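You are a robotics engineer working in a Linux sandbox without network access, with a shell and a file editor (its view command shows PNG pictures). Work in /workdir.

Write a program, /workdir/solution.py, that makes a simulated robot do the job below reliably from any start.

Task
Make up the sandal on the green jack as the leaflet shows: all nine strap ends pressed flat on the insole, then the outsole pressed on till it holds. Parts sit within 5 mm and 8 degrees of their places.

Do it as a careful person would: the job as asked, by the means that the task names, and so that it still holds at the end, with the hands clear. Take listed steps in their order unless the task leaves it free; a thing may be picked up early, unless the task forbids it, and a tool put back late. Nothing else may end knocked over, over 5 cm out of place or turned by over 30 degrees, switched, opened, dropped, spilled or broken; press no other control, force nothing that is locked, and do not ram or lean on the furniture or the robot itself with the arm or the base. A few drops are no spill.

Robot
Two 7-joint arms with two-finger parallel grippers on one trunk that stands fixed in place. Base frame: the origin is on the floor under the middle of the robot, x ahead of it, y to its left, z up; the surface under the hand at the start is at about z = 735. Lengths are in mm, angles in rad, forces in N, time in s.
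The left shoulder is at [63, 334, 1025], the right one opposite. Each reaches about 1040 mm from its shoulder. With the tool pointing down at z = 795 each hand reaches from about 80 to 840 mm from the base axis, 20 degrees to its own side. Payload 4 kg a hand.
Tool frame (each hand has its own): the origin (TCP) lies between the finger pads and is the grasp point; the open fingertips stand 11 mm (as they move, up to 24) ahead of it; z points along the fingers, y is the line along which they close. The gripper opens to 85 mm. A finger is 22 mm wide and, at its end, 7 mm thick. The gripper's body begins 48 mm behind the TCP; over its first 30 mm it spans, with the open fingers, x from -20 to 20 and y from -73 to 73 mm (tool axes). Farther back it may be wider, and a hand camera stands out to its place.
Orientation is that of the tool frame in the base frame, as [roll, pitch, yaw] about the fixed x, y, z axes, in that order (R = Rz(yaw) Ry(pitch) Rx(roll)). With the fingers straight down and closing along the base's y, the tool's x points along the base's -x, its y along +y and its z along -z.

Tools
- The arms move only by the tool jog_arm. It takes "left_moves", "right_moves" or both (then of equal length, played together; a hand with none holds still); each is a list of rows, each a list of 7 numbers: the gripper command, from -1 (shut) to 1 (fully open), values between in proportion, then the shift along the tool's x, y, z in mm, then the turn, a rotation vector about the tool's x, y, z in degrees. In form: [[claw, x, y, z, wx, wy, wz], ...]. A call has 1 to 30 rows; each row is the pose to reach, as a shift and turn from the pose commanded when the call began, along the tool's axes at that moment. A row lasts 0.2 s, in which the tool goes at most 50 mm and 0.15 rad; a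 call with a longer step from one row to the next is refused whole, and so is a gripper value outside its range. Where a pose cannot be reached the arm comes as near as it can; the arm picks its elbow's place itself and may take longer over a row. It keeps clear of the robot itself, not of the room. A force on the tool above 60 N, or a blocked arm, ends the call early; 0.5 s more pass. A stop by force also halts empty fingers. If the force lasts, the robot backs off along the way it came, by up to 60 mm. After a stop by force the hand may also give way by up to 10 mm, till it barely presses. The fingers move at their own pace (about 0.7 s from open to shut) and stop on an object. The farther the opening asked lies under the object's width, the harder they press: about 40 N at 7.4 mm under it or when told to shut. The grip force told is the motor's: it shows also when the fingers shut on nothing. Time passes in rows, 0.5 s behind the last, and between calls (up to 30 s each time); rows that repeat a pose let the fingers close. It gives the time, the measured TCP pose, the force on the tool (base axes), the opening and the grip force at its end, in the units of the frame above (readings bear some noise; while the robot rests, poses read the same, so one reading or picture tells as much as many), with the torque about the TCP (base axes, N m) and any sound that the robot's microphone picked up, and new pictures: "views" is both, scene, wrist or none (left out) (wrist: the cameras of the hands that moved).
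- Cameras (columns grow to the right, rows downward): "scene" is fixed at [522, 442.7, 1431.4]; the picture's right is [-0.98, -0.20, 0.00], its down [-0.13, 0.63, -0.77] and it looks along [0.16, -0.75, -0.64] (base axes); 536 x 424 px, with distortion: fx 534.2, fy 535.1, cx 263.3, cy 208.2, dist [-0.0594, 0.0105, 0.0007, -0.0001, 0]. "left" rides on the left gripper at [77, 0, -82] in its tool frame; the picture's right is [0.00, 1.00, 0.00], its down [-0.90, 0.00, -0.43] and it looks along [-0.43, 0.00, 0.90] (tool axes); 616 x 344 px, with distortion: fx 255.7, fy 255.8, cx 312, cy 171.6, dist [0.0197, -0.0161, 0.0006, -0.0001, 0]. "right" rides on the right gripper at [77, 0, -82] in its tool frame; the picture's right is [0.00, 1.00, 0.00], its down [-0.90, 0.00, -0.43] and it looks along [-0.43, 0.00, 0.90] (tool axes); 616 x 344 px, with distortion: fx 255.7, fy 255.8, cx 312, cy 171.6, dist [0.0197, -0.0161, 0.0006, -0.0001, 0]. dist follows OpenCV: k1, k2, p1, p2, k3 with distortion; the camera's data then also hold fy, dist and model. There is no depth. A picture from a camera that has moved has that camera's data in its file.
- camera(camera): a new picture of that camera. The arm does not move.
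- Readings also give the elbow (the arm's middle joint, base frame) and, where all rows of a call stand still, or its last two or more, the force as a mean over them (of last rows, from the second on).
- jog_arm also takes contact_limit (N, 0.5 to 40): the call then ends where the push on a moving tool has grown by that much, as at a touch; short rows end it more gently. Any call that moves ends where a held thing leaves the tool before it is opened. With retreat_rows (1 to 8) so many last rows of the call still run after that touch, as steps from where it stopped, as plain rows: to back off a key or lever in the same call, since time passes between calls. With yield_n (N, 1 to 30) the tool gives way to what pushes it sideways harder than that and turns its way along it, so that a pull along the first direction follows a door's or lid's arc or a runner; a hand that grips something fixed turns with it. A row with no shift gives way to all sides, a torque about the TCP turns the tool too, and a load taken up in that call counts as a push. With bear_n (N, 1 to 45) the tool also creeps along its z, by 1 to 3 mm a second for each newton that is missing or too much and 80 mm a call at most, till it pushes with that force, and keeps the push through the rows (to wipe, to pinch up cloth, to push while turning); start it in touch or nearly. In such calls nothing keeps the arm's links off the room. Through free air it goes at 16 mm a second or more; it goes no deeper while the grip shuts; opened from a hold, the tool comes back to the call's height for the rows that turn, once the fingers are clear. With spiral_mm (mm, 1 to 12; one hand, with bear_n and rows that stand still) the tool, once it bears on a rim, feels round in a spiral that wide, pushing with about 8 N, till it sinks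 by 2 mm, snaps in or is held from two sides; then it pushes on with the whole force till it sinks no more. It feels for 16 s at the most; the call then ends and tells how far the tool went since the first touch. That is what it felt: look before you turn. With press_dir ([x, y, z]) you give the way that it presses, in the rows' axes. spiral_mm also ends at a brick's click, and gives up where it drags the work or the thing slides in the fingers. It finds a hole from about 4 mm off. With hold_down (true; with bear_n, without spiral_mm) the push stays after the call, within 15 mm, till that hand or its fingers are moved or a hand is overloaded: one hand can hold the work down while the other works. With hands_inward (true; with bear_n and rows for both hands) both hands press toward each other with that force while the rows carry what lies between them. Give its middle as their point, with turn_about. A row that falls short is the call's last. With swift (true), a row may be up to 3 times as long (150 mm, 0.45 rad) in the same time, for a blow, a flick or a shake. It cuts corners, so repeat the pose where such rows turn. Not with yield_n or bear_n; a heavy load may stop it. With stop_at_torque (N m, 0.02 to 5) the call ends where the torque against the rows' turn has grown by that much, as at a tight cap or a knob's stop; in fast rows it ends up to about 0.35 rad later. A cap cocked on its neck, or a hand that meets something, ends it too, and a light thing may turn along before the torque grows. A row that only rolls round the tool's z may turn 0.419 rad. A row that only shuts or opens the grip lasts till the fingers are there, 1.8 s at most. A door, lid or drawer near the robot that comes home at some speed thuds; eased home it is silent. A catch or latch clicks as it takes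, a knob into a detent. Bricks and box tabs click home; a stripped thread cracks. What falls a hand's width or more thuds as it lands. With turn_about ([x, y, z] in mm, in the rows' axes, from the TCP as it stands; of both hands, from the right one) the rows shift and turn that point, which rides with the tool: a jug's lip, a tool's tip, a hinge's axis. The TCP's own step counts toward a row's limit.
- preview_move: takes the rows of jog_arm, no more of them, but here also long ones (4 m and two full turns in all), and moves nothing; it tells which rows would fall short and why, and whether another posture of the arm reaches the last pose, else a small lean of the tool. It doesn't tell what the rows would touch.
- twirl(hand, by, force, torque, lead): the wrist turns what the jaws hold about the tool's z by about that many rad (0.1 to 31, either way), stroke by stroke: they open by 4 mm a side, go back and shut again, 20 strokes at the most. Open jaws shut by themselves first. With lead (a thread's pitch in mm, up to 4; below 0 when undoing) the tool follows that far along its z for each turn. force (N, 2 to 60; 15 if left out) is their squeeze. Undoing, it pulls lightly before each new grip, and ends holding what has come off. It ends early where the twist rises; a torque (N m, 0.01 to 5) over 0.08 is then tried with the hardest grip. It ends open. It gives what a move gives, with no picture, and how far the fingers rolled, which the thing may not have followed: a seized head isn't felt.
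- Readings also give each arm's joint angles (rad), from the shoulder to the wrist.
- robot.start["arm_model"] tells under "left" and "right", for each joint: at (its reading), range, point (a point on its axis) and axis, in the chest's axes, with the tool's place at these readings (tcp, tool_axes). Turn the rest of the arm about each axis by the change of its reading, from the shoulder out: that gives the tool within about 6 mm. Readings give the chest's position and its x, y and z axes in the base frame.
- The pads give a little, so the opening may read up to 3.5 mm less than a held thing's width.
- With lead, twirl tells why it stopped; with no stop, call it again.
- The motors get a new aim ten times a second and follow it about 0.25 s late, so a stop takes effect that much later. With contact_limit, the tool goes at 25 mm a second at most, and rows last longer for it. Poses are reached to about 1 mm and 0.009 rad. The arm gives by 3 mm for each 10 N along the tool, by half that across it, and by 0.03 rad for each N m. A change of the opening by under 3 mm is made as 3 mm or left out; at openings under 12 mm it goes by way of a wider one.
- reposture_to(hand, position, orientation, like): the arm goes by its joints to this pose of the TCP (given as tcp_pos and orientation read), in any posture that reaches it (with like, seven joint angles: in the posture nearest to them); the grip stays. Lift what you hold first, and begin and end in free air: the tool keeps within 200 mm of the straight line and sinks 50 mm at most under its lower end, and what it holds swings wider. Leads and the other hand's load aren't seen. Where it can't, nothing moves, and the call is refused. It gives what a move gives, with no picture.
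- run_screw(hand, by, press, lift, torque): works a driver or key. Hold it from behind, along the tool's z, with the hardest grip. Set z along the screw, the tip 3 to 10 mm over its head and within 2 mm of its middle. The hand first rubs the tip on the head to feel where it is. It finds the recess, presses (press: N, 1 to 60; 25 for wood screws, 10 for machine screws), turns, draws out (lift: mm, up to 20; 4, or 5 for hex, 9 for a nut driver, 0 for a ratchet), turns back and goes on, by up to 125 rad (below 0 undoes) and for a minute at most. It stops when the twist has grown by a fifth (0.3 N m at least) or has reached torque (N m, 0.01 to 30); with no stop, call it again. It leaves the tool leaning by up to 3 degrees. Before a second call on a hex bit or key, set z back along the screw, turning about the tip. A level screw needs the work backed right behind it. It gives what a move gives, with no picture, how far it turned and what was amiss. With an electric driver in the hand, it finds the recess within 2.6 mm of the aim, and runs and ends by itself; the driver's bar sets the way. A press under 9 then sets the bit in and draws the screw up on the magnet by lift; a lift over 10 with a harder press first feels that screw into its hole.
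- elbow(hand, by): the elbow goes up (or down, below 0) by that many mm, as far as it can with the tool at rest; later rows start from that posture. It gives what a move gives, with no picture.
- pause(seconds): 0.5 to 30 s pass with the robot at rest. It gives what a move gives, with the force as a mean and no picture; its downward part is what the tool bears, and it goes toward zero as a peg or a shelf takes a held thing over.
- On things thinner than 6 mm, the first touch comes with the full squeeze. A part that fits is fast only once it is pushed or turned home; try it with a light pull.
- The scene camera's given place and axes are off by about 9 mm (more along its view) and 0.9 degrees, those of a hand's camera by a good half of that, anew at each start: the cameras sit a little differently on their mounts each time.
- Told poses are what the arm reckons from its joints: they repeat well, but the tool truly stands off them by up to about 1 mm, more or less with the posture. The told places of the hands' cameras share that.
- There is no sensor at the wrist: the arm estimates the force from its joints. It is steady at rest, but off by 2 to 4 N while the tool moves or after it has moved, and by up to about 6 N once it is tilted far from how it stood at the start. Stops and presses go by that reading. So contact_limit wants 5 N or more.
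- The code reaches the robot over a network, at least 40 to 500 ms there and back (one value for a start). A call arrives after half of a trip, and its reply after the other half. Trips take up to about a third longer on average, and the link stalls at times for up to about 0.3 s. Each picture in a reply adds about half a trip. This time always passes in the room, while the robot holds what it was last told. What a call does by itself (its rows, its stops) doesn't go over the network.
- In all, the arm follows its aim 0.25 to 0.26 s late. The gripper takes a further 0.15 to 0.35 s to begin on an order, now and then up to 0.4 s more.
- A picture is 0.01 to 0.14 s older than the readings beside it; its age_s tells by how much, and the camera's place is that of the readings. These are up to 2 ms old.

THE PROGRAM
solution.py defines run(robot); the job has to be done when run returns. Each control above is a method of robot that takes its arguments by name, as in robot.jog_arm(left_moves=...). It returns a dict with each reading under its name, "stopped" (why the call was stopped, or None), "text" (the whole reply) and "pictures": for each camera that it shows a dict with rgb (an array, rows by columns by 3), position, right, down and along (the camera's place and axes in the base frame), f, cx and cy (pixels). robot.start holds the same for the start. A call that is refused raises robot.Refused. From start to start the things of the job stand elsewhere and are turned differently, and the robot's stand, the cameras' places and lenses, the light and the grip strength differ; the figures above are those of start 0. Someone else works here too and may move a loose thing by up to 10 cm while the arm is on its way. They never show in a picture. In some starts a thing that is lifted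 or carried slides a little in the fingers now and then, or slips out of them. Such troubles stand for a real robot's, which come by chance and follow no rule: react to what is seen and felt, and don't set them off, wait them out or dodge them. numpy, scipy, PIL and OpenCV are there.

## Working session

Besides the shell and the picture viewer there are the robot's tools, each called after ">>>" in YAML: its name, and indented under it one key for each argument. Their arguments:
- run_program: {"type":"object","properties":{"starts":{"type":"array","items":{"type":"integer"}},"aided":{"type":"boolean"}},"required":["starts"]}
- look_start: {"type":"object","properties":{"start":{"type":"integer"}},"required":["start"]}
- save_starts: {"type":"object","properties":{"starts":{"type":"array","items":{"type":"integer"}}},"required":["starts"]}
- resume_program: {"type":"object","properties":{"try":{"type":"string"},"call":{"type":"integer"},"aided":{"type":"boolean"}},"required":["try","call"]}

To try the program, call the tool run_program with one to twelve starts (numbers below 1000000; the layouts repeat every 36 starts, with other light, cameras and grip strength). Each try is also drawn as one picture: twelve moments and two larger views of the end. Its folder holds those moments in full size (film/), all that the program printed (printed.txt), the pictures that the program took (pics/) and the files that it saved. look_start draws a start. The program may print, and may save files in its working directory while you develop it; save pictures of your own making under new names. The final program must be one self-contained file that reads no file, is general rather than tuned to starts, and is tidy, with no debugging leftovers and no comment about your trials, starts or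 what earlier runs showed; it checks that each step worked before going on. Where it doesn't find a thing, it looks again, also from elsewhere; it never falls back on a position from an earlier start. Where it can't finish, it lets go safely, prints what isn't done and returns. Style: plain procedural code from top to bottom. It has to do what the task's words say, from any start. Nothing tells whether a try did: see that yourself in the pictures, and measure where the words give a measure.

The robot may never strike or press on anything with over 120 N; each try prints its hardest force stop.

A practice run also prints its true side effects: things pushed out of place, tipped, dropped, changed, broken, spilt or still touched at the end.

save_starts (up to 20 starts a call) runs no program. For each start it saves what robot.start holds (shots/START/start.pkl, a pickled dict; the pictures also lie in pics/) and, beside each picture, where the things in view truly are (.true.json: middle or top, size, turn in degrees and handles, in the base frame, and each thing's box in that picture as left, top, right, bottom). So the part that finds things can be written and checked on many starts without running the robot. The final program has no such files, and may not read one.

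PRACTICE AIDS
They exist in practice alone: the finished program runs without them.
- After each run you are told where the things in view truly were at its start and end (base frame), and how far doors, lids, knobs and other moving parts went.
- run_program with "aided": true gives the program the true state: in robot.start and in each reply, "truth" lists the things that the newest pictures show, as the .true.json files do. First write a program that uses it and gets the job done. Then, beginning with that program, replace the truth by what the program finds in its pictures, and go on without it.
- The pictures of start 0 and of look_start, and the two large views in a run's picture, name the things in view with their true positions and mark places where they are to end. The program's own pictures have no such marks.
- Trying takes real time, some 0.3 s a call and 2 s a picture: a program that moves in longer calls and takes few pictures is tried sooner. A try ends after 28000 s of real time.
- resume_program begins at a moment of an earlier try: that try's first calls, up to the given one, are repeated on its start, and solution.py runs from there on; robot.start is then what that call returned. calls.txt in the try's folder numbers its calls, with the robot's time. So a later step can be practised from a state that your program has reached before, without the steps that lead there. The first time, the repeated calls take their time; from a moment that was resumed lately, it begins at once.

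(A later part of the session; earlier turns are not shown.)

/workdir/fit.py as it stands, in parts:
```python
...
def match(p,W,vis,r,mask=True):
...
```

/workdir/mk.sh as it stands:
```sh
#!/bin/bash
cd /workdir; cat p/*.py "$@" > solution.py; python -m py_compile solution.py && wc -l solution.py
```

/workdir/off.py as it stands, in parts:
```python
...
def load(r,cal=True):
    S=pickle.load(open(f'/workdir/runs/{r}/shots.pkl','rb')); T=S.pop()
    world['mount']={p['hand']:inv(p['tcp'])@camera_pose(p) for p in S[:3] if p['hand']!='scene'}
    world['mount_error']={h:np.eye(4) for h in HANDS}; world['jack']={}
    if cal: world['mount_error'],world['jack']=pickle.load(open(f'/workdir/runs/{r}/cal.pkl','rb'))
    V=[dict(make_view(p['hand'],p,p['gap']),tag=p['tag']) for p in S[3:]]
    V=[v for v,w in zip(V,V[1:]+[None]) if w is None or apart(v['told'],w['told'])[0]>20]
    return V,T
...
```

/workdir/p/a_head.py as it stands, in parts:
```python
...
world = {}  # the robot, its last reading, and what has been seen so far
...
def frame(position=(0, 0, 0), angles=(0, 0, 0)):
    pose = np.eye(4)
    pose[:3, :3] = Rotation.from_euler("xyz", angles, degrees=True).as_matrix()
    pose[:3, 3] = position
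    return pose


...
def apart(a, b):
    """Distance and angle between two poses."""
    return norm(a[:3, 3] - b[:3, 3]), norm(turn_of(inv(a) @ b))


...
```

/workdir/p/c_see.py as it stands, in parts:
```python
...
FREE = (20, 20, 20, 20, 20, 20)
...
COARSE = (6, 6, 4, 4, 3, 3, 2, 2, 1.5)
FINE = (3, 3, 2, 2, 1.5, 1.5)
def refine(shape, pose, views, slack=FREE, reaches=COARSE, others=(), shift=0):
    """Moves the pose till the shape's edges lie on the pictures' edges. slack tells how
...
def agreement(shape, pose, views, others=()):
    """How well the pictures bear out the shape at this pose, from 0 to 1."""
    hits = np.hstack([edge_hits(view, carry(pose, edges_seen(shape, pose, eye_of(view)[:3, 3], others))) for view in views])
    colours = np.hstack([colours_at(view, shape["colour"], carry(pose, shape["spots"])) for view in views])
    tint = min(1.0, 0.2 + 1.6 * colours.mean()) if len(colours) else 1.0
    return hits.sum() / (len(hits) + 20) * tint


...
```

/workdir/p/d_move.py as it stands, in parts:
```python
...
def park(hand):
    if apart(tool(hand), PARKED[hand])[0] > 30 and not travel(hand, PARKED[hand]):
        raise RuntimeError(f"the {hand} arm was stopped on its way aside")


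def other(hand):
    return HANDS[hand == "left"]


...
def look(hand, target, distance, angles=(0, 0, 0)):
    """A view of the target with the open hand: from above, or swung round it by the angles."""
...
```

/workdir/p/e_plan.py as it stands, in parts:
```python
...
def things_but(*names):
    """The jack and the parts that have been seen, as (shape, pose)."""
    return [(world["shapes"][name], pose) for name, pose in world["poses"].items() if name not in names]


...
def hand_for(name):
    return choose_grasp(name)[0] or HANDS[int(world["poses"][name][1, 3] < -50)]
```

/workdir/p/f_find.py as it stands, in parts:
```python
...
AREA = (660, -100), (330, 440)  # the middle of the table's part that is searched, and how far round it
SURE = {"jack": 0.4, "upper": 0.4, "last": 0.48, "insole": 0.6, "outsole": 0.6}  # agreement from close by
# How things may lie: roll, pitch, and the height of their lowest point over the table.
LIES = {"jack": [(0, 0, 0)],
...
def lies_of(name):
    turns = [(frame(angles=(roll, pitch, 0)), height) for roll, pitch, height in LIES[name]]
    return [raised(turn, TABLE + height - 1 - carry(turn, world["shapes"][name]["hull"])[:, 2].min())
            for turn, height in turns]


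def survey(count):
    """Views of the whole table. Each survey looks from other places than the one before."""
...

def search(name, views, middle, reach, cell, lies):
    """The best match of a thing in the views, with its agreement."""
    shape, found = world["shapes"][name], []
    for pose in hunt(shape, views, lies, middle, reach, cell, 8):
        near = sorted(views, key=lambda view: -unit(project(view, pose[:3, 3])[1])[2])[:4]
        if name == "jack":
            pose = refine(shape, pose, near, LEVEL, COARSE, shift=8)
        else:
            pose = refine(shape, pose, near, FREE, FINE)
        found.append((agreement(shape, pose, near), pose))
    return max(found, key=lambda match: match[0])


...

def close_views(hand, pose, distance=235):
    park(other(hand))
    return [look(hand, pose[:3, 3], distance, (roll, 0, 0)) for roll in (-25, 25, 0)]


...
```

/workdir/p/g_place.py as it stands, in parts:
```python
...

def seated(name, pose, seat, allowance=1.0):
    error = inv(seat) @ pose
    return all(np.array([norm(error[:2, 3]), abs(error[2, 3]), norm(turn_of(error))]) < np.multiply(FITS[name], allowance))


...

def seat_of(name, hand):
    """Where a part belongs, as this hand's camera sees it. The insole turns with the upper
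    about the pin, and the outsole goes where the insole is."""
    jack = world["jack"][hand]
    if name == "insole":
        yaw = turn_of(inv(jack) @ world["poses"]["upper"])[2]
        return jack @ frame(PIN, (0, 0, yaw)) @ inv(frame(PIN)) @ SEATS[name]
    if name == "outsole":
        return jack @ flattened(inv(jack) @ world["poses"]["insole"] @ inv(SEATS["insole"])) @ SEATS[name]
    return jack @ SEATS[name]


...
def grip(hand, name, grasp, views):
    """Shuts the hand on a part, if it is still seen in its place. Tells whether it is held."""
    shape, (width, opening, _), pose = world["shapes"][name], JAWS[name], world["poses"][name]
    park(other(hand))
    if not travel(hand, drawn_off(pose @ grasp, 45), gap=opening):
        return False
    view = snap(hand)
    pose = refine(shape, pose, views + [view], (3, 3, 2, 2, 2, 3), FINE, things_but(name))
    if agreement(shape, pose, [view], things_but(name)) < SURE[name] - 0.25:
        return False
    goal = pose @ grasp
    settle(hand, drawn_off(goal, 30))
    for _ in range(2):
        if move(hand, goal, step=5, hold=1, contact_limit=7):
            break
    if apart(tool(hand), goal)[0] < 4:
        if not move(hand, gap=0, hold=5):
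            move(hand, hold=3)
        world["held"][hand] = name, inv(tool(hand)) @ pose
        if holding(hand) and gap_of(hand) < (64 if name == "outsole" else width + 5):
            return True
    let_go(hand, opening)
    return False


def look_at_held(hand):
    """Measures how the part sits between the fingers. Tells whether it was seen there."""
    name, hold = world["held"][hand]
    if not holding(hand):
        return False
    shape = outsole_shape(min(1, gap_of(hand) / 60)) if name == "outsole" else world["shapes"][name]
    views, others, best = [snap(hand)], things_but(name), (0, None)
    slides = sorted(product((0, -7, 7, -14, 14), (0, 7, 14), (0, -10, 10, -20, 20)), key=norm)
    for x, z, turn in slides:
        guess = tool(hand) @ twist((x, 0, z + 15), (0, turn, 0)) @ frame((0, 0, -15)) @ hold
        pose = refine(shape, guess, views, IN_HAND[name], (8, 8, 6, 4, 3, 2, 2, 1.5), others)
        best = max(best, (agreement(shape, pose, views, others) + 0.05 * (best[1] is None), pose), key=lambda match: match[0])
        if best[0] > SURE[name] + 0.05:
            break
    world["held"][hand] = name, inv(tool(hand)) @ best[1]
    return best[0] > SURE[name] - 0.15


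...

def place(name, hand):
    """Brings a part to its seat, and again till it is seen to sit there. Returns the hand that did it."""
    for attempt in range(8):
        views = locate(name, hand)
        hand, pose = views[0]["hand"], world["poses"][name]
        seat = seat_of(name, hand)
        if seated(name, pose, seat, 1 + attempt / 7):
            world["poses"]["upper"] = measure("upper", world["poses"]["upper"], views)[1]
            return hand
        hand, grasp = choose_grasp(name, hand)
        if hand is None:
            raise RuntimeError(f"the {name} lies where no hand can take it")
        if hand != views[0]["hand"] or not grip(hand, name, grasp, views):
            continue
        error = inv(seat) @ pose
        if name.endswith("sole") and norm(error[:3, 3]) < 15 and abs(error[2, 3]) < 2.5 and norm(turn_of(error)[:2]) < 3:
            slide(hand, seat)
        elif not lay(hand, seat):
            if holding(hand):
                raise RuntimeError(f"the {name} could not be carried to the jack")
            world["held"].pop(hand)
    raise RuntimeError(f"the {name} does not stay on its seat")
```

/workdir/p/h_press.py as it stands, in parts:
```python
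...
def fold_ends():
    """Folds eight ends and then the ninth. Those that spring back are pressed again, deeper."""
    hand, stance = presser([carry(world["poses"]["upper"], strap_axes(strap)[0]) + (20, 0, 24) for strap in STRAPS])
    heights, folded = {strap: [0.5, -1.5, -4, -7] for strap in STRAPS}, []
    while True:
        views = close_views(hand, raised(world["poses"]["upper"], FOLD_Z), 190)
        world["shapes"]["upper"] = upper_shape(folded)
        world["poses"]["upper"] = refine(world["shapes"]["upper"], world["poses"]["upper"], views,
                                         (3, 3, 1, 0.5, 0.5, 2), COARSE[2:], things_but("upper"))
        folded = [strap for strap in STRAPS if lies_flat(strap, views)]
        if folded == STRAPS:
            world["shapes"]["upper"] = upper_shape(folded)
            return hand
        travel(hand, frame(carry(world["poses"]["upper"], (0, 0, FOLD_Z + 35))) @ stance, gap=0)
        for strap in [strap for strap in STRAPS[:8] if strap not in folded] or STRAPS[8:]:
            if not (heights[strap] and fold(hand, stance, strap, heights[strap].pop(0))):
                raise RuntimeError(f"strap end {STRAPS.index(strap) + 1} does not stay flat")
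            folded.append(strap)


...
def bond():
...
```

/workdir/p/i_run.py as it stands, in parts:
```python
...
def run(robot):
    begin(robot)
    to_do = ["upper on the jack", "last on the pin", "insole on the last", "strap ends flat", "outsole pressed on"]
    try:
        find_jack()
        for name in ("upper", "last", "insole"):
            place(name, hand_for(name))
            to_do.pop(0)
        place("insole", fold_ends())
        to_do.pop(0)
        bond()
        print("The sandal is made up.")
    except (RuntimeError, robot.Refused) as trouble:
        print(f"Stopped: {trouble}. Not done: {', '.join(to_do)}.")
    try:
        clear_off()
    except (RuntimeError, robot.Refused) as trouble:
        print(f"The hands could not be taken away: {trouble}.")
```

```bash
cd /workdir && grep -v "search\|calibrate" runs/024_start5/log.txt | cut -c1-190 | tail -52; grep "FOLDED\|PLACED" runs/024_start9/log.txt | cut -c1-220
```

```text
77 168s grasp last right (array([ 0., -0., -0.]), array([ 1., -0.]))
83 179s measure last 0.70 rel [-75.5 -91.5  51.2  -0.5  -0.2   3.5] err [ 1.5  0.5 -0.5 -0.5 -0.2 -0.8] tilt 0
83 179s grasp last right (array([ 0., -0., -0.]), array([ 1., -0.]))
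88 189s grip last right True score 0.63 gap 46.1
92 194s held True 0.62 gap 46.1 rel [  6.   -0.8 181.7  -0.2  -1.5   0.8] err [ 1.  -0.5 -1.  -0.2 -1.5  0.6] tilt 1
95 198s held True 0.60 gap 46.1 rel [  5.9  -0.3 116.8  -0.    0.5   0.2] err [ 0.9  0.  -0.9 -0.   0.5  0.9] tilt 2
99 202s    place/lay right stop: row 6 (right hand): the force on the tool changed by as much as was a sound: None F [1.3, -1.4, -0.4] at [566.7, -202.5, 849.2] gap 46.1
101 208s lay True
108 219s measure last 0.64 rel [ 5.3  0.5 81.2 -0.3 -0.6 -1.2] err [ 0.3  0.7 -1.5 -0.3 -0.6 -0.4] tilt 0
108 219s measure upper 0.57 rel [ 6.8 -2.1 84.5  0.8  0.3 -0.4] err [ 0.7  0.7 -0.6  0.9  0.4  0.2] tilt 0
108 219s PLACED last u[ 6.1 -2.8 85.1 -0.6] l[ 5.  -0.3 82.7 -0.7] [123.3, 125.0, 125.0, 125.0, 125.0, 125.0, 125.0, 125.0, 125.0]
108 219s grasp insole right (array([ 0., -0., -0.]), array([ 1., -0.]))
114 230s measure insole 0.89 rel [  82.6 -148.4   14.3   -0.7    0.1  -63.4] err [-0.3  1.2 -0.4 -0.7  0.1  0.3] tilt 0
114 230s grasp insole right (array([ 0., -0., -0.]), array([ 1., -0.]))
120 245s grip insole right True score 0.78 gap 43.5
124 251s held True 0.69 gap 43.5 rel [  5.7   0.1 152.1   0.4   0.   -0.2] err [ 0.7  0.4 -1.6  0.4  0.   0.5] tilt 0
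126 252s held True 0.69 gap 43.5 rel [  5.6   0.3 149.9   0.2  -0.   -0.2] err [ 0.6  0.6 -1.8  0.2 -0.   0.5] tilt 1
130 257s    place/lay right stop: row 6 (right hand): the force on the tool changed by as much as was a sound: None F [0.5, -0.1, -1.0] at [566.0, -202.8, 867.6] gap 43.5
132 263s lay True
138 272s measure insole 0.85 rel [  6.1  -0.  114.9   0.3   0.2  -0.2] err [ 1.   1.3 -0.8  0.3  0.2  0.6] tilt 0
138 272s measure upper 0.46 rel [ 7.1 -2.  85.   0.9  0.  -0.2] err [ 1.   0.5 -0.1  0.8  0.1  0.2] tilt 0
138 272s PLACED insole u[ 6.1 -2.5 85.1 -0.4] l[ 5.  -0.3 81.7 -0.7] i[  5.   -1.3 115.7  -0.7] [123.3, 125.0, 125.0, 125.0, 125.0, 125.0, 125.0, 125.0, 125.0]
138 272s presser right [180.  -15.   12.2]
205 383s FOLDED u[ 6.  -2.9 85.1  0.1] l[ 4.  -0.3 81.7  0.3] i[  4.1  -1.3 115.7  -0.7] [0.2, 0.2, 0.2, 0.2, 0.2, 0.2, 0.2, 0.2, 0.2]
211 393s measure insole 0.62 rel [  4.6  -0.7 115.5   0.1   0.4  -0.1] err [ 0.6  0.7 -0.2  0.1  0.4  0.6] tilt 0
211 393s measure insole 0.62 rel [  4.6  -0.7 115.5   0.2   0.4  -0.2] err [ 0.6  0.7 -0.2  0.2  0.4  0.6] tilt 0
211 393s measure upper 0.62 rel [ 6.5 -2.3 85.3 -0.   0.2  0.3] err [0.5 0.7 0.2 0.1 0.3 0.1] tilt 0
211 393s PLACED insole u[ 6.  -2.9 85.1  0.1] l[ 4.  -0.3 81.7  0.3] i[  4.1  -1.3 115.7  -0.7] [0.2, 0.2, 0.2, 0.2, 0.2, 0.2, 0.2, 0.2, 0.2]
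211 393s grasp outsole left (array([-40.,  -5.,   8.]), array([0.8, 0.1]))
218 410s measure insole 0.56 rel [  2.4  -1.2 115.9  -0.5   0.6  -0.6] err [-1.7  0.1  0.2 -0.5  0.6  0.1] tilt 0
218 410s measure insole 0.57 rel [  2.4  -1.2 115.9  -0.6   0.6  -0.7] err [-1.7  0.1  0.2 -0.6  0.6  0.1] tilt 0
218 410s grasp insole right (array([ 0., -0., -0.]), array([ 1., -0.]))
225 427s measure insole 0.70 rel [  4.6  -0.7 115.1   0.5   0.3  -0.2] err [ 0.5  0.7 -0.6  0.5  0.3  0.5] tilt 0
225 427s measure insole 0.70 rel [  4.6  -0.7 115.1   0.5   0.3  -0.2] err [ 0.5  0.7 -0.6  0.5  0.3  0.5] tilt 0
232 442s measure outsole 0.83 rel [154.1 111.2   7.3   0.3  -1.8 -83.1] err [-0.9 -1.7 -0.4  0.3 -1.8 -0.4] tilt 0
232 442s grasp outsole left (array([-40.,  -2.,  -0.]), array([ 0.8, -0. ]))
239 458s grip outsole left True score 0.42 gap 37.2
243 467s held True 0.11 gap 36.8 rel [  9.1  -0.5 161.9  -0.4   1.2  -0.2] err [-1.9  0.4 -0.8 -0.4  1.2 -0.5] tilt 4
245 470s held True 0.15 gap 36.8 rel [  4.1  -0.3 160.    0.3   0.3  -0.2] err [-2.   0.9 -0.6  0.3  0.3 -0.4] tilt 3
250 478s    bond/place/lay left stop: row 7 (left hand): the force on the tool changed by as much as was as sound: None F [-2.1, -1.3, 3.0] at [579.2, -204.9, 880.7] gap 55.6
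252 485s lay True
258 493s measure outsole 0.78 rel [  3.   -0.8 126.7   0.6   0.3  -0.7] err [-2.1  0.4  0.   0.6  0.3  0. ] tilt 0
258 493s measure upper 0.48 rel [ 4.7 -2.6 86.7 -0.2 -0.1 -0.4] err [-1.4  0.1  1.6 -0.1 -0.   0.3] tilt 0
258 493s PLACED outsole u[ 6.1 -2.7 85.1 -0.7] l[ 4.  -0.3 81.7  0.3] i[  5.   -1.3 115.7   0.3] o[  5.   -1.3 126.7  -0.7] [0.2, 0.2, 0.2, 0.2, 0.2, 0.2, 0.2, 0.2, 0.2]
258 493s presser right [180.  -15.   13.6]
264 506s    bond/press_outsole right stop: row 8 (right hand): the force on the tool changed by as much as was a sound: None F [1.1, -2.0, 0.1] at [604.0, -203.1, 894.9] gap 0.0
265 508s    bond/press_outsole right stop:  sound: None F [-2.9, -1.5, 40.5] at [604.3, -203.4, 893.1] gap 0.0
273 531s measure outsole 0.77 rel [  4.3  -0.6 125.7   0.4   0.6  -0.9] err [-1.8  0.6  0.   0.4  0.6 -0.2] tilt 0
273 531s grasp outsole left (array([-20.,  -0.,  -0.]), array([ 0.9, -0. ]))
279 543s grip outsole left True score 0.75 gap 58.4
287 559s HOLDS True u[ 6.9 -2.9 85.1 -0.4] l[ 5.  -0.3 81.7 -0.7] i[  7.1  -2.2 115.7   0.3] o[  7.1  -2.2 125.7  -0.7] [0.2, 0.2, 0.2, 0.2, None, None, None, 0.2, 0.2]
288 564s END u[ 6.9 -2.9 85.1 -0.4] l[ 5.  -0.3 81.7 -0.7] i[  7.1  -2.2 115.7   0.3] o[  7.1  -2.2 125.7  -0.7] [0.2, 0.2, 0.2, 0.2, None, None, None, 0.2, 0.2] cpu 38.111981899
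82 167s PLACED upper u[ 7.3 -1.4 85.1  0.6] [125.0, 125.0, 125.0, 125.0, 125.0, 125.0, 125.0, 125.0, 125.0]
115 216s PLACED last u[ 7.4 -1.4 85.1 -0.6] l[ 5.7  1.8 82.7 -0.1] [125.0, 125.0, 125.0, 125.0, 125.0, 125.0, 125.0, 125.0, 125.0]
145 266s PLACED insole u[ 7.4 -1.4 85.1 -0.6] l[ 5.7  1.8 82.7 -0.1] i[  6.4  -0.4 115.7  -0.1] [125.0, 125.0, 125.0, 125.0, 125.0, 125.0, 125.0, 125.0, 125.0]
212 367s FOLDED u[ 6.9 -1.4 85.1  1.3] l[ 5.5  0.8 81.7  0.9] i[  3.2  -0.8 115.7   0.9] [0.2, 0.2, 0.2, 0.2, 0.2, 0.2, 0.2, 0.2, 0.2]
```

```bash
cd /workdir && export OMP_NUM_THREADS=1 OPENBLAS_NUM_THREADS=1 && python - <<'E'
import re
def sub(f,a,b):
    s=open(f).read(); assert s.count(a)==1,(f,a,s.count(a)); open(f,'w').write(s.replace(a,b))
sub('p/f_find.py','''SURE = {"jack": 0.4, "upper": 0.4, "last": 0.48, "insole": 0.6, "outsole": 0.6}  # agreement from close by
''','''# The agreement that makes a best match count. From CERTAIN times that, no other is looked for.
SURE, CERTAIN = {"jack": 0.4, "upper": 0.35, "last": 0.42, "insole": 0.44, "outsole": 0.48}, 1.45
''')
s=open('p/f_find.py').read()
i=s.index('def close_views')
s=s[:i]+'''def see_with(hand):
    """Shifts all that has been seen to where this hand's camera sees it."""
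    change = world["jack"][hand] @ inv(world["poses"]["jack"])
    world["poses"] = {name: change @ pose for name, pose in world["poses"].items()}


def close_views(hand, pose, distance=235, swing=0):
    park(other(hand))
    return [look(hand, pose[:3, 3], distance, (roll, 0, swing)) for roll in (-25, 25, 0)]


def measure(name, pose, views):
    """A thing's pose near a guess, with its agreement."""
    shape, others = world["shapes"][name], things_but(name)
    poses = [refine(shape, pose, views, FREE, reaches, others) for reaches in (FINE, COARSE)]
    return best_of([(agreement(shape, pose, views, others), pose) for pose in poses])


def locate(name, hand):
    """Measures a part from close by. Where it is not at its last known place, looks round
    that place, and then over the whole table. Returns the views that showed it."""
    for count, swing in enumerate((0, 0, 35, -35, 0), 1):
        see_with(hand)
        guess = world["poses"][name]
        views = close_views(hand, guess, swing=swing)
        score, pose = measure(name, guess, views)
        if score < CERTAIN * SURE[name]:
            found = search(name, views, guess[:2, 3], (130, 130), 2, lies_of(name) + [frame((0, 0, guess[2, 3]))])[1]
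            score, pose = best_of([(score, pose), measure(name, found, views)])
        if score > SURE[name] and apart(pose, guess)[0] < 40:
            world["poses"][name] = pose
            return views
        if score < SURE[name]:
            score, pose = best_of([(score, pose), search(name, survey(count), *AREA, 3, lies_of(name))])
        if score > 0.7 * SURE[name] and apart(pose, guess)[0] > 10:
            world["poses"][name] = pose
            hand = hand_for(name)
    raise RuntimeError(f"the {name} was not found")


'''
s=s.replace('    return max(found, key=lambda match: match[0])','    return best_of(found)')
s=s.replace('def search(name','''def best_of(matches):
    return max(matches, key=lambda match: match[0])


def search(name''')
open('p/f_find.py','w').write(s)
sub('p/g_place.py','''def seat_of(name, hand):
    """Where a part belongs, as this hand's camera sees it. The insole turns with the upper
    about the pin, and the outsole goes where the insole is."""
    jack = world["jack"][hand]''','''def seat_of(name):
    """Where a part belongs. The insole turns with the upper about the pin, and the outsole
    goes where the insole is."""
    jack = world["poses"]["jack"]''')
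sub('p/g_place.py','seat = seat_of(name, hand)','seat = seat_of(name)')
sub('p/g_place.py','< SURE[name] - 0.25:','< 0.55 * SURE[name]:')
sub('p/g_place.py','''        best = max(best, (agreement(shape, pose, views, others) + 0.05 * (best[1] is None), pose), key=lambda match: match[0])
        if best[0] > SURE[name] + 0.05:''','''        best = best_of([best, (agreement(shape, pose, views, others) + 0.05 * (best[1] is None), pose)])
        if best[0] > 1.2 * SURE[name]:''')
sub('p/g_place.py','return best[0] > SURE[name] - 0.15','return best[0] > 0.7 * SURE[name]')
sub('p/h_press.py','''    heights, folded =''','''    see_with(hand)
    heights, folded =''')
E
python plantest.py | cut -c1-170
```

```text
shapes 1.1827709674835205
019_start0 [ 653.1 -212.6   -6. ]
   upper [ 567.  -36.  769.    0.    0. -157.] right z [ -0. -40.] y 90.0 strain [0. 0.] risk 3.4 t 0.2
   last [ 536. -341.  786.    0.    0.  -38.] right z [ 0. -0.] y -0.0 strain [0. 0.] risk 1.2 t 0.1
   insole [ 759. -328.  749.    0.    0. -123.] right z [10. -0.] y -0.0 strain [0. 0.] risk 0.6 t 1.4
   outsole [ 824. -131.  742.    0.    0.  102.] right z [-18.1  13.9] y -8.0 strain [1. 0.] risk 0.0 t 1.1
019_start5 [ 607.6 -204.5   -3.3]
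   upper [533.   35.7 765.  -68.2   3.2  11.4] right z [ -0. -40.] y 90.0 strain [0. 0.] risk 3.4 t 0.2
   last [ 526. -292.  786.    0.    0.    1.] right z [ 0. -0.] y -0.0 strain [0. 0.] risk 1.2 t 0.1
   insole [ 681. -358.  749.    0.    0.  -67.] right z [ 0. -0.] y -0.0 strain [0. 0.] risk 0.6 t 2.3
   outsole [ 770. -103.  742.    0.    0.  -86.] left z [-40.   -2.3] y -0.0 strain [0.4 0. ] risk 0.0 t 1.5
020_start1 [ 619.8 -122.8    2.3]
   upper [ 734.1 -161.9  770.8  -24.3   29.3 -117. ] right z [ -0. -40.] y 90.0 strain [0. 0.] risk 3.4 t 0.1
   last [ 507. -213.  786.    0.    0.   27.] right z [ 0. -0.] y -0.0 strain [0. 0.] risk 1.2 t 0.1
   insole [ 793. -228.  749.    0.    0.  -89.] right z [ 0. -6.] y -0.0 strain [0.8 0. ] risk 0.6 t 1.7
   outsole [782.  -6. 742.   0.   0. -88.] left z [-40.   -2.3] y -0.0 strain [0.1 0. ] risk 0.0 t 1.6
020_start4 [ 664.2 -122.9    1.4]
   upper [540.1 -59.2 769.6  22.3  27.5  27.3] left z [-0. 20.] y -90.0 strain [0. 0.] risk 4.1 t 0.2
   last [ 577. -268.  786.    0.    0.   33.] right z [ 0. -0.] y -0.0 strain [0. 0.] risk 1.2 t 0.1
   insole [ 753. -289.  749.    0.    0.  -68.] right z [ 0. -0.] y -0.0 strain [0. 0.] risk 0.6 t 2.1
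   outsole [821. -36. 742.   0.   0. 105.] right z [-14.6  15.9] y -24.0 strain [2.6 0. ] risk 2.4 t 1.3
020_start9 [ 616.5 -214.6   10.2]
   upper [ 516.2 -135.5  765.9   54.9   20.1 -121.7] left z [-0. 20.] y -90.0 strain [0. 0.] risk 4.1 t 0.3
   last [ 534. -333.  786.    0.    0.  -25.] right z [ 0. -0.] y -0.0 strain [0. 0.] risk 1.2 t 0.1
   insole [ 782. -316.  749.    0.    0.  -89.] right z [ 0. -3.] y -0.0 strain [0.1 0. ] risk 0.6 t 1.6
   outsole [ 745. -134.  742.    0.    0.  -73.] right z [-10.  -3.] y -0.0 strain [0. 0.] risk 0.0 t 1.8
020_start16 [612.  -64.2   7.1]
   upper [ 490.2  148.3  762.7   66.2    8.7 -129.2] right z [-0. 20.] y -90.0 strain [0. 0.] risk 4.1 t 0.2
   last [ 529. -234.  786.    0.    0.   31.] right z [ 0. -0.] y -0.0 strain [0. 0.] risk 1.2 t 0.1
   insole [ 770. -109.  749.    0.    0.  -71.] right z [20.  -5.6] y -0.0 strain [0.9 0. ] risk 2.4 t 2.5
   outsole [774.  69. 742.   0.   0. -80.] left z [-20.  -0.] y -0.0 strain [0. 0.] risk 0.0 t 1.9
020_start20 [ 635.7 -306.3   -8.6]
   upper [ 542. -225.  769.    0.    0.   -5.] right z [ -0. -40.] y 90.0 strain [0. 0.] risk 3.4 t 0.3
   last [ 605. -413.  786.    0.    0.    0.] right z [ 0. -0.] y -0.0 strain [0. 0.] risk 1.2 t 0.1
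   insole [ 794. -368.  749.    0.    0. -100.] right z [20.  -2.8] y -0.0 strain [0.5 0. ] risk 2.4 t 1.3
   outsole [ 688. -447.  742.    0.    0.   78.] right z [-10.  -0.] y -0.0 strain [0. 0.] risk 0.0 t 2.1
020_start23 [ 658.2 -147.6    9. ]
   upper [533.4  24.  765.   63.5  13.7 143.5] left z [-0. 20.] y -90.0 strain [0. 0.] risk 4.1 t 0.2
   last [ 666. -249.  786.    0.    0.   43.] right z [ 0. -0.] y -0.0 strain [0. 0.] risk 1.2 t 0.1
   insole [ 816. -235.  749.    0.    0.  -88.] right z [ 0. -9.] y -0.0 strain [1.2 0. ] risk 0.6 t 1.3
   outsole [749.  11. 742.   0.   0. -81.] left z [-30.  -0.] y -0.0 strain [0. 0.] risk 0.0 t 1.5
020_start31 [ 625.9 -205.8   -3.8]
   upper [471. -41. 781.   0.   0.  20.] right z [ -0. -40.] y 90.0 strain [0. 0.] risk 3.4 t 0.3
   last [ 619. -328.  786.    0.    0.  -27.] right z [ 0. -0.] y -0.0 strain [0. 0.] risk 1.2 t 0.1
   insole [ 747. -349.  749.    0.    0.  -91.] right z [ 0. -0.] y -0.0 strain [0. 0.] risk 0.6 t 1.9
   outsole [ 788. -130.  742.    0.    0.  104.] right z [0. 9.] y -0.0 strain [0.1 0. ] risk 0.1 t 1.4
020_start32 [748.   54.7  30.5]
   upper [646.  91. 769.   0.   0.  -2.] left z [-0. 20.] y -90.0 strain [0. 0.] risk 4.1 t 0.1
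   last [760. -78. 786.   0.   0.   7.] right z [-10.  -0.] y -0.0 strain [0.  0.1] risk 1.4 t 0.2
   insole [921. -35. 749.   0.   0. -67.] NONE
   outsole [804. 253. 742.   0.   0. -58.] left z [-20.  -0.] y -0.0 strain [0. 0.] risk 0.0 t 1.3
020_start34 [ 659.2 -239.3   -8.8]
   upper [ 648. -132.  781.    0.    0.  -35.] right z [ -0. -40.] y 90.0 strain [0. 0.] risk 3.4 t 0.2
   last [ 658. -426.  786.    0.    0.  -21.] right z [ 0. -0.] y -0.0 strain [0. 0.] risk 1.2 t 0.1
   insole [ 804. -341.  749.    0.    0.  -95.] right z [10.  -5.9] y -0.0 strain [0.3 0. ] risk 1.4 t 1.2
   outsole [ 830. -133.  742.    0.    0.  -85.] left z [-48.5 -10. ] y 8.0 strain [2. 0.] risk 0.0 t 1.1
020_start10 [ 622.7 -157.8    3.9]
   upper [ 437.5  -58.6  768.7   26.    31.2 -135.5] right z [-0. 20.] y -90.0 strain [0. 0.] risk 4.1 t 0.2
   last [ 599. -289.  786.    0.    0.   29.] right z [ 0. -0.] y -0.0 strain [0. 0.] risk 1.2 t 0.1
   insole [ 790. -203.  749.    0.    0.  -94.] right z [10. -3.] y -0.0 strain [2.1 0. ] risk 0.6 t 1.6
   outsole [696.  -8. 742.   0.   0. 101.] right z [-10.  -0.] y -0.0 strain [0. 0.] risk 0.0 t 1.9
```

```bash
cd /workdir && export OMP_NUM_THREADS=1 OPENBLAS_NUM_THREADS=1 && python - <<'E'
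def sub(f,a,b):
    s=open(f).read(); assert s.count(a)==1,(f,a,s.count(a)); open(f,'w').write(s.replace(a,b))
sub('p/i_run.py','''        place("insole", fold_ends())
        to_do.pop(0)
        bond()''','''        hand = fold_ends()
        to_do.pop(0)
        place("insole", hand, 1.6)
        bond()''')
sub('p/g_place.py','def place(name, hand):','def place(name, hand, allowance=1.0):')
sub('p/g_place.py','seated(name, pose, seat, 1 + attempt / 7)','seated(name, pose, seat, allowance + attempt / 7)')
sub('p/g_place.py','def seated(name, pose, seat, allowance=1.0):','def seated(name, pose, seat, allowance):')
E
./mk.sh hook.py; python - <<'E'
import json,glob
for s in range(36):
    T={}
    for f in glob.glob(f'/workdir/shots/{s}/pics/*.true.json'):
        d=json.load(open(f)); d=d if isinstance(d,list) else d.get('things',d)
        for t in d: T[t['name']]=t
    print(s,' '.join(f"{n[0]}{T[k]['centre'][:2]}{T[k]['yaw']}" if k in T else n[0]+'?' for n,k in dict(upper='moulded upper',last='drilled last',insole='cemented insole',outsole='filled outsole').items()))
E
```

```text
1349 solution.py
0 u[567.0, -36.0]-157.0 l[536.0, -341.0]-38.0 i[759.0, -328.0]-123.0 o[824.0, -131.0]102.0
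1 u[734.0, -162.0]-117.0 l[507.0, -213.0]27.0 i[793.0, -228.0]-89.0 o[782.0, -6.0]-88.0
2 u[534.0, 167.0]-92.0 l[574.0, -201.0]-15.0 i[775.0, -104.0]-98.0 o[708.0, 145.0]-101.0
3 u[444.0, -80.0]-15.0 l[531.0, -241.0]23.0 i[741.0, -267.0]-51.0 o[785.0, -11.0]94.0
4 u[540.0, -59.0]27.0 l[577.0, -268.0]33.0 i[753.0, -289.0]-68.0 o[821.0, -36.0]105.0
5 u[533.0, 36.0]11.0 l[526.0, -292.0]1.0 i[681.0, -358.0]-67.0 o[770.0, -103.0]-86.0
6 u[530.0, -85.0]62.0 l[535.0, -360.0]14.0 i[768.0, -361.0]-99.0 o[795.0, -67.0]-107.0
7 u[586.0, 19.0]-18.0 l[590.0, -352.0]-24.0 i[745.0, -393.0]-98.0 o[753.0, -89.0]-81.0
8 u[484.0, -31.0]150.0 l[669.0, -271.0]-29.0 i[786.0, -222.0]-83.0 o[679.0, 42.0]-81.0
9 u[516.0, -135.0]-122.0 l[534.0, -333.0]-25.0 i[782.0, -316.0]-89.0 o[745.0, -134.0]-73.0
10 u[437.0, -59.0]-136.0 l[599.0, -289.0]29.0 i[790.0, -203.0]-94.0 o[696.0, -8.0]101.0
11 u[496.0, -87.0]-87.0 l[682.0, -300.0]24.0 i[775.0, -127.0]-72.0 o[725.0, 39.0]-72.0
12 u[460.0, 81.0]75.0 l[598.0, -244.0]-15.0 i[768.0, -270.0]-64.0 o[742.0, -22.0]-68.0
13 u[543.0, -110.0]-51.0 l[495.0, -293.0]-1.0 i[685.0, -417.0]-63.0 o[765.0, -127.0]-70.0
14 u[602.0, 31.0]-58.0 l[609.0, -250.0]25.0 i[778.0, -308.0]-86.0 o[770.0, -2.0]-92.0
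15 u[608.0, -49.0]-19.0 l[642.0, -295.0]21.0 i[778.0, -236.0]-88.0 o[754.0, 0.0]-89.0
16 u[490.0, 148.0]-129.0 l[529.0, -234.0]31.0 i[770.0, -109.0]-71.0 o[774.0, 69.0]-80.0
17 u[472.0, 57.0]-119.0 l[678.0, -267.0]10.0 i[799.0, -160.0]-76.0 o[756.0, 37.0]-67.0
18 u[546.0, 17.0]129.0 l[595.0, -274.0]23.0 i[737.0, -319.0]-107.0 o[738.0, -38.0]-81.0
19 u[497.0, -14.0]-134.0 l[647.0, -273.0]37.0 i[773.0, -184.0]-87.0 o[709.0, 69.0]-89.0
20 u[542.0, -225.0]-5.0 l[605.0, -413.0]0.0 i[794.0, -368.0]-100.0 o[688.0, -447.0]78.0
21 u[689.0, -3.0]125.0 l[592.0, -232.0]3.0 i[754.0, -237.0]-97.0 o[738.0, 45.0]-79.0
22 u[600.0, 24.0]-55.0 l[613.0, -325.0]-24.0 i[749.0, -337.0]-85.0 o[710.0, 27.0]116.0
23 u[534.0, 24.0]144.0 l[666.0, -249.0]43.0 i[816.0, -235.0]-88.0 o[749.0, 11.0]-81.0
24 u[559.0, -73.0]-40.0 l[574.0, -347.0]-5.0 i[729.0, -299.0]-64.0 o[764.0, -38.0]-85.0
25 u[547.0, 72.0]-173.0 l[550.0, -285.0]14.0 i[733.0, -308.0]-91.0 o[738.0, -12.0]81.0
26 u[539.0, 18.0]10.0 l[536.0, -192.0]10.0 i[780.0, -173.0]-77.0 o[734.0, 72.0]-69.0
27 u[498.0, 31.0]-35.0 l[624.0, -292.0]6.0 i[790.0, -325.0]-112.0 o[781.0, -20.0]-94.0
28 u[417.0, -72.0]130.0 l[580.0, -286.0]4.0 i[751.0, -228.0]-103.0 o[718.0, -1.0]105.0
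29 u[405.0, 97.0]-65.0 l[638.0, -256.0]-30.0 i[794.0, -232.0]-83.0 o[747.0, 3.0]-73.0
30 u[586.0, -50.0]35.0 l[565.0, -236.0]3.0 i[805.0, -218.0]-45.0 o[741.0, 56.0]-86.0
31 u[471.0, -41.0]20.0 l[619.0, -328.0]-27.0 i[747.0, -349.0]-91.0 o[788.0, -130.0]104.0
32 u[646.0, 91.0]-2.0 l[760.0, -78.0]7.0 i[921.0, -35.0]-67.0 o[804.0, 253.0]-58.0
33 u[652.0, 102.0]148.0 l[714.0, -289.0]21.0 i[799.0, -98.0]-80.0 o[766.0, 92.0]91.0
34 u[648.0, -132.0]-35.0 l[658.0, -426.0]-21.0 i[804.0, -341.0]-95.0 o[830.0, -133.0]-85.0
35 u[616.0, 9.0]142.0 l[683.0, -251.0]-26.0 i[812.0, -174.0]-94.0 o[688.0, 48.0]-83.0
```

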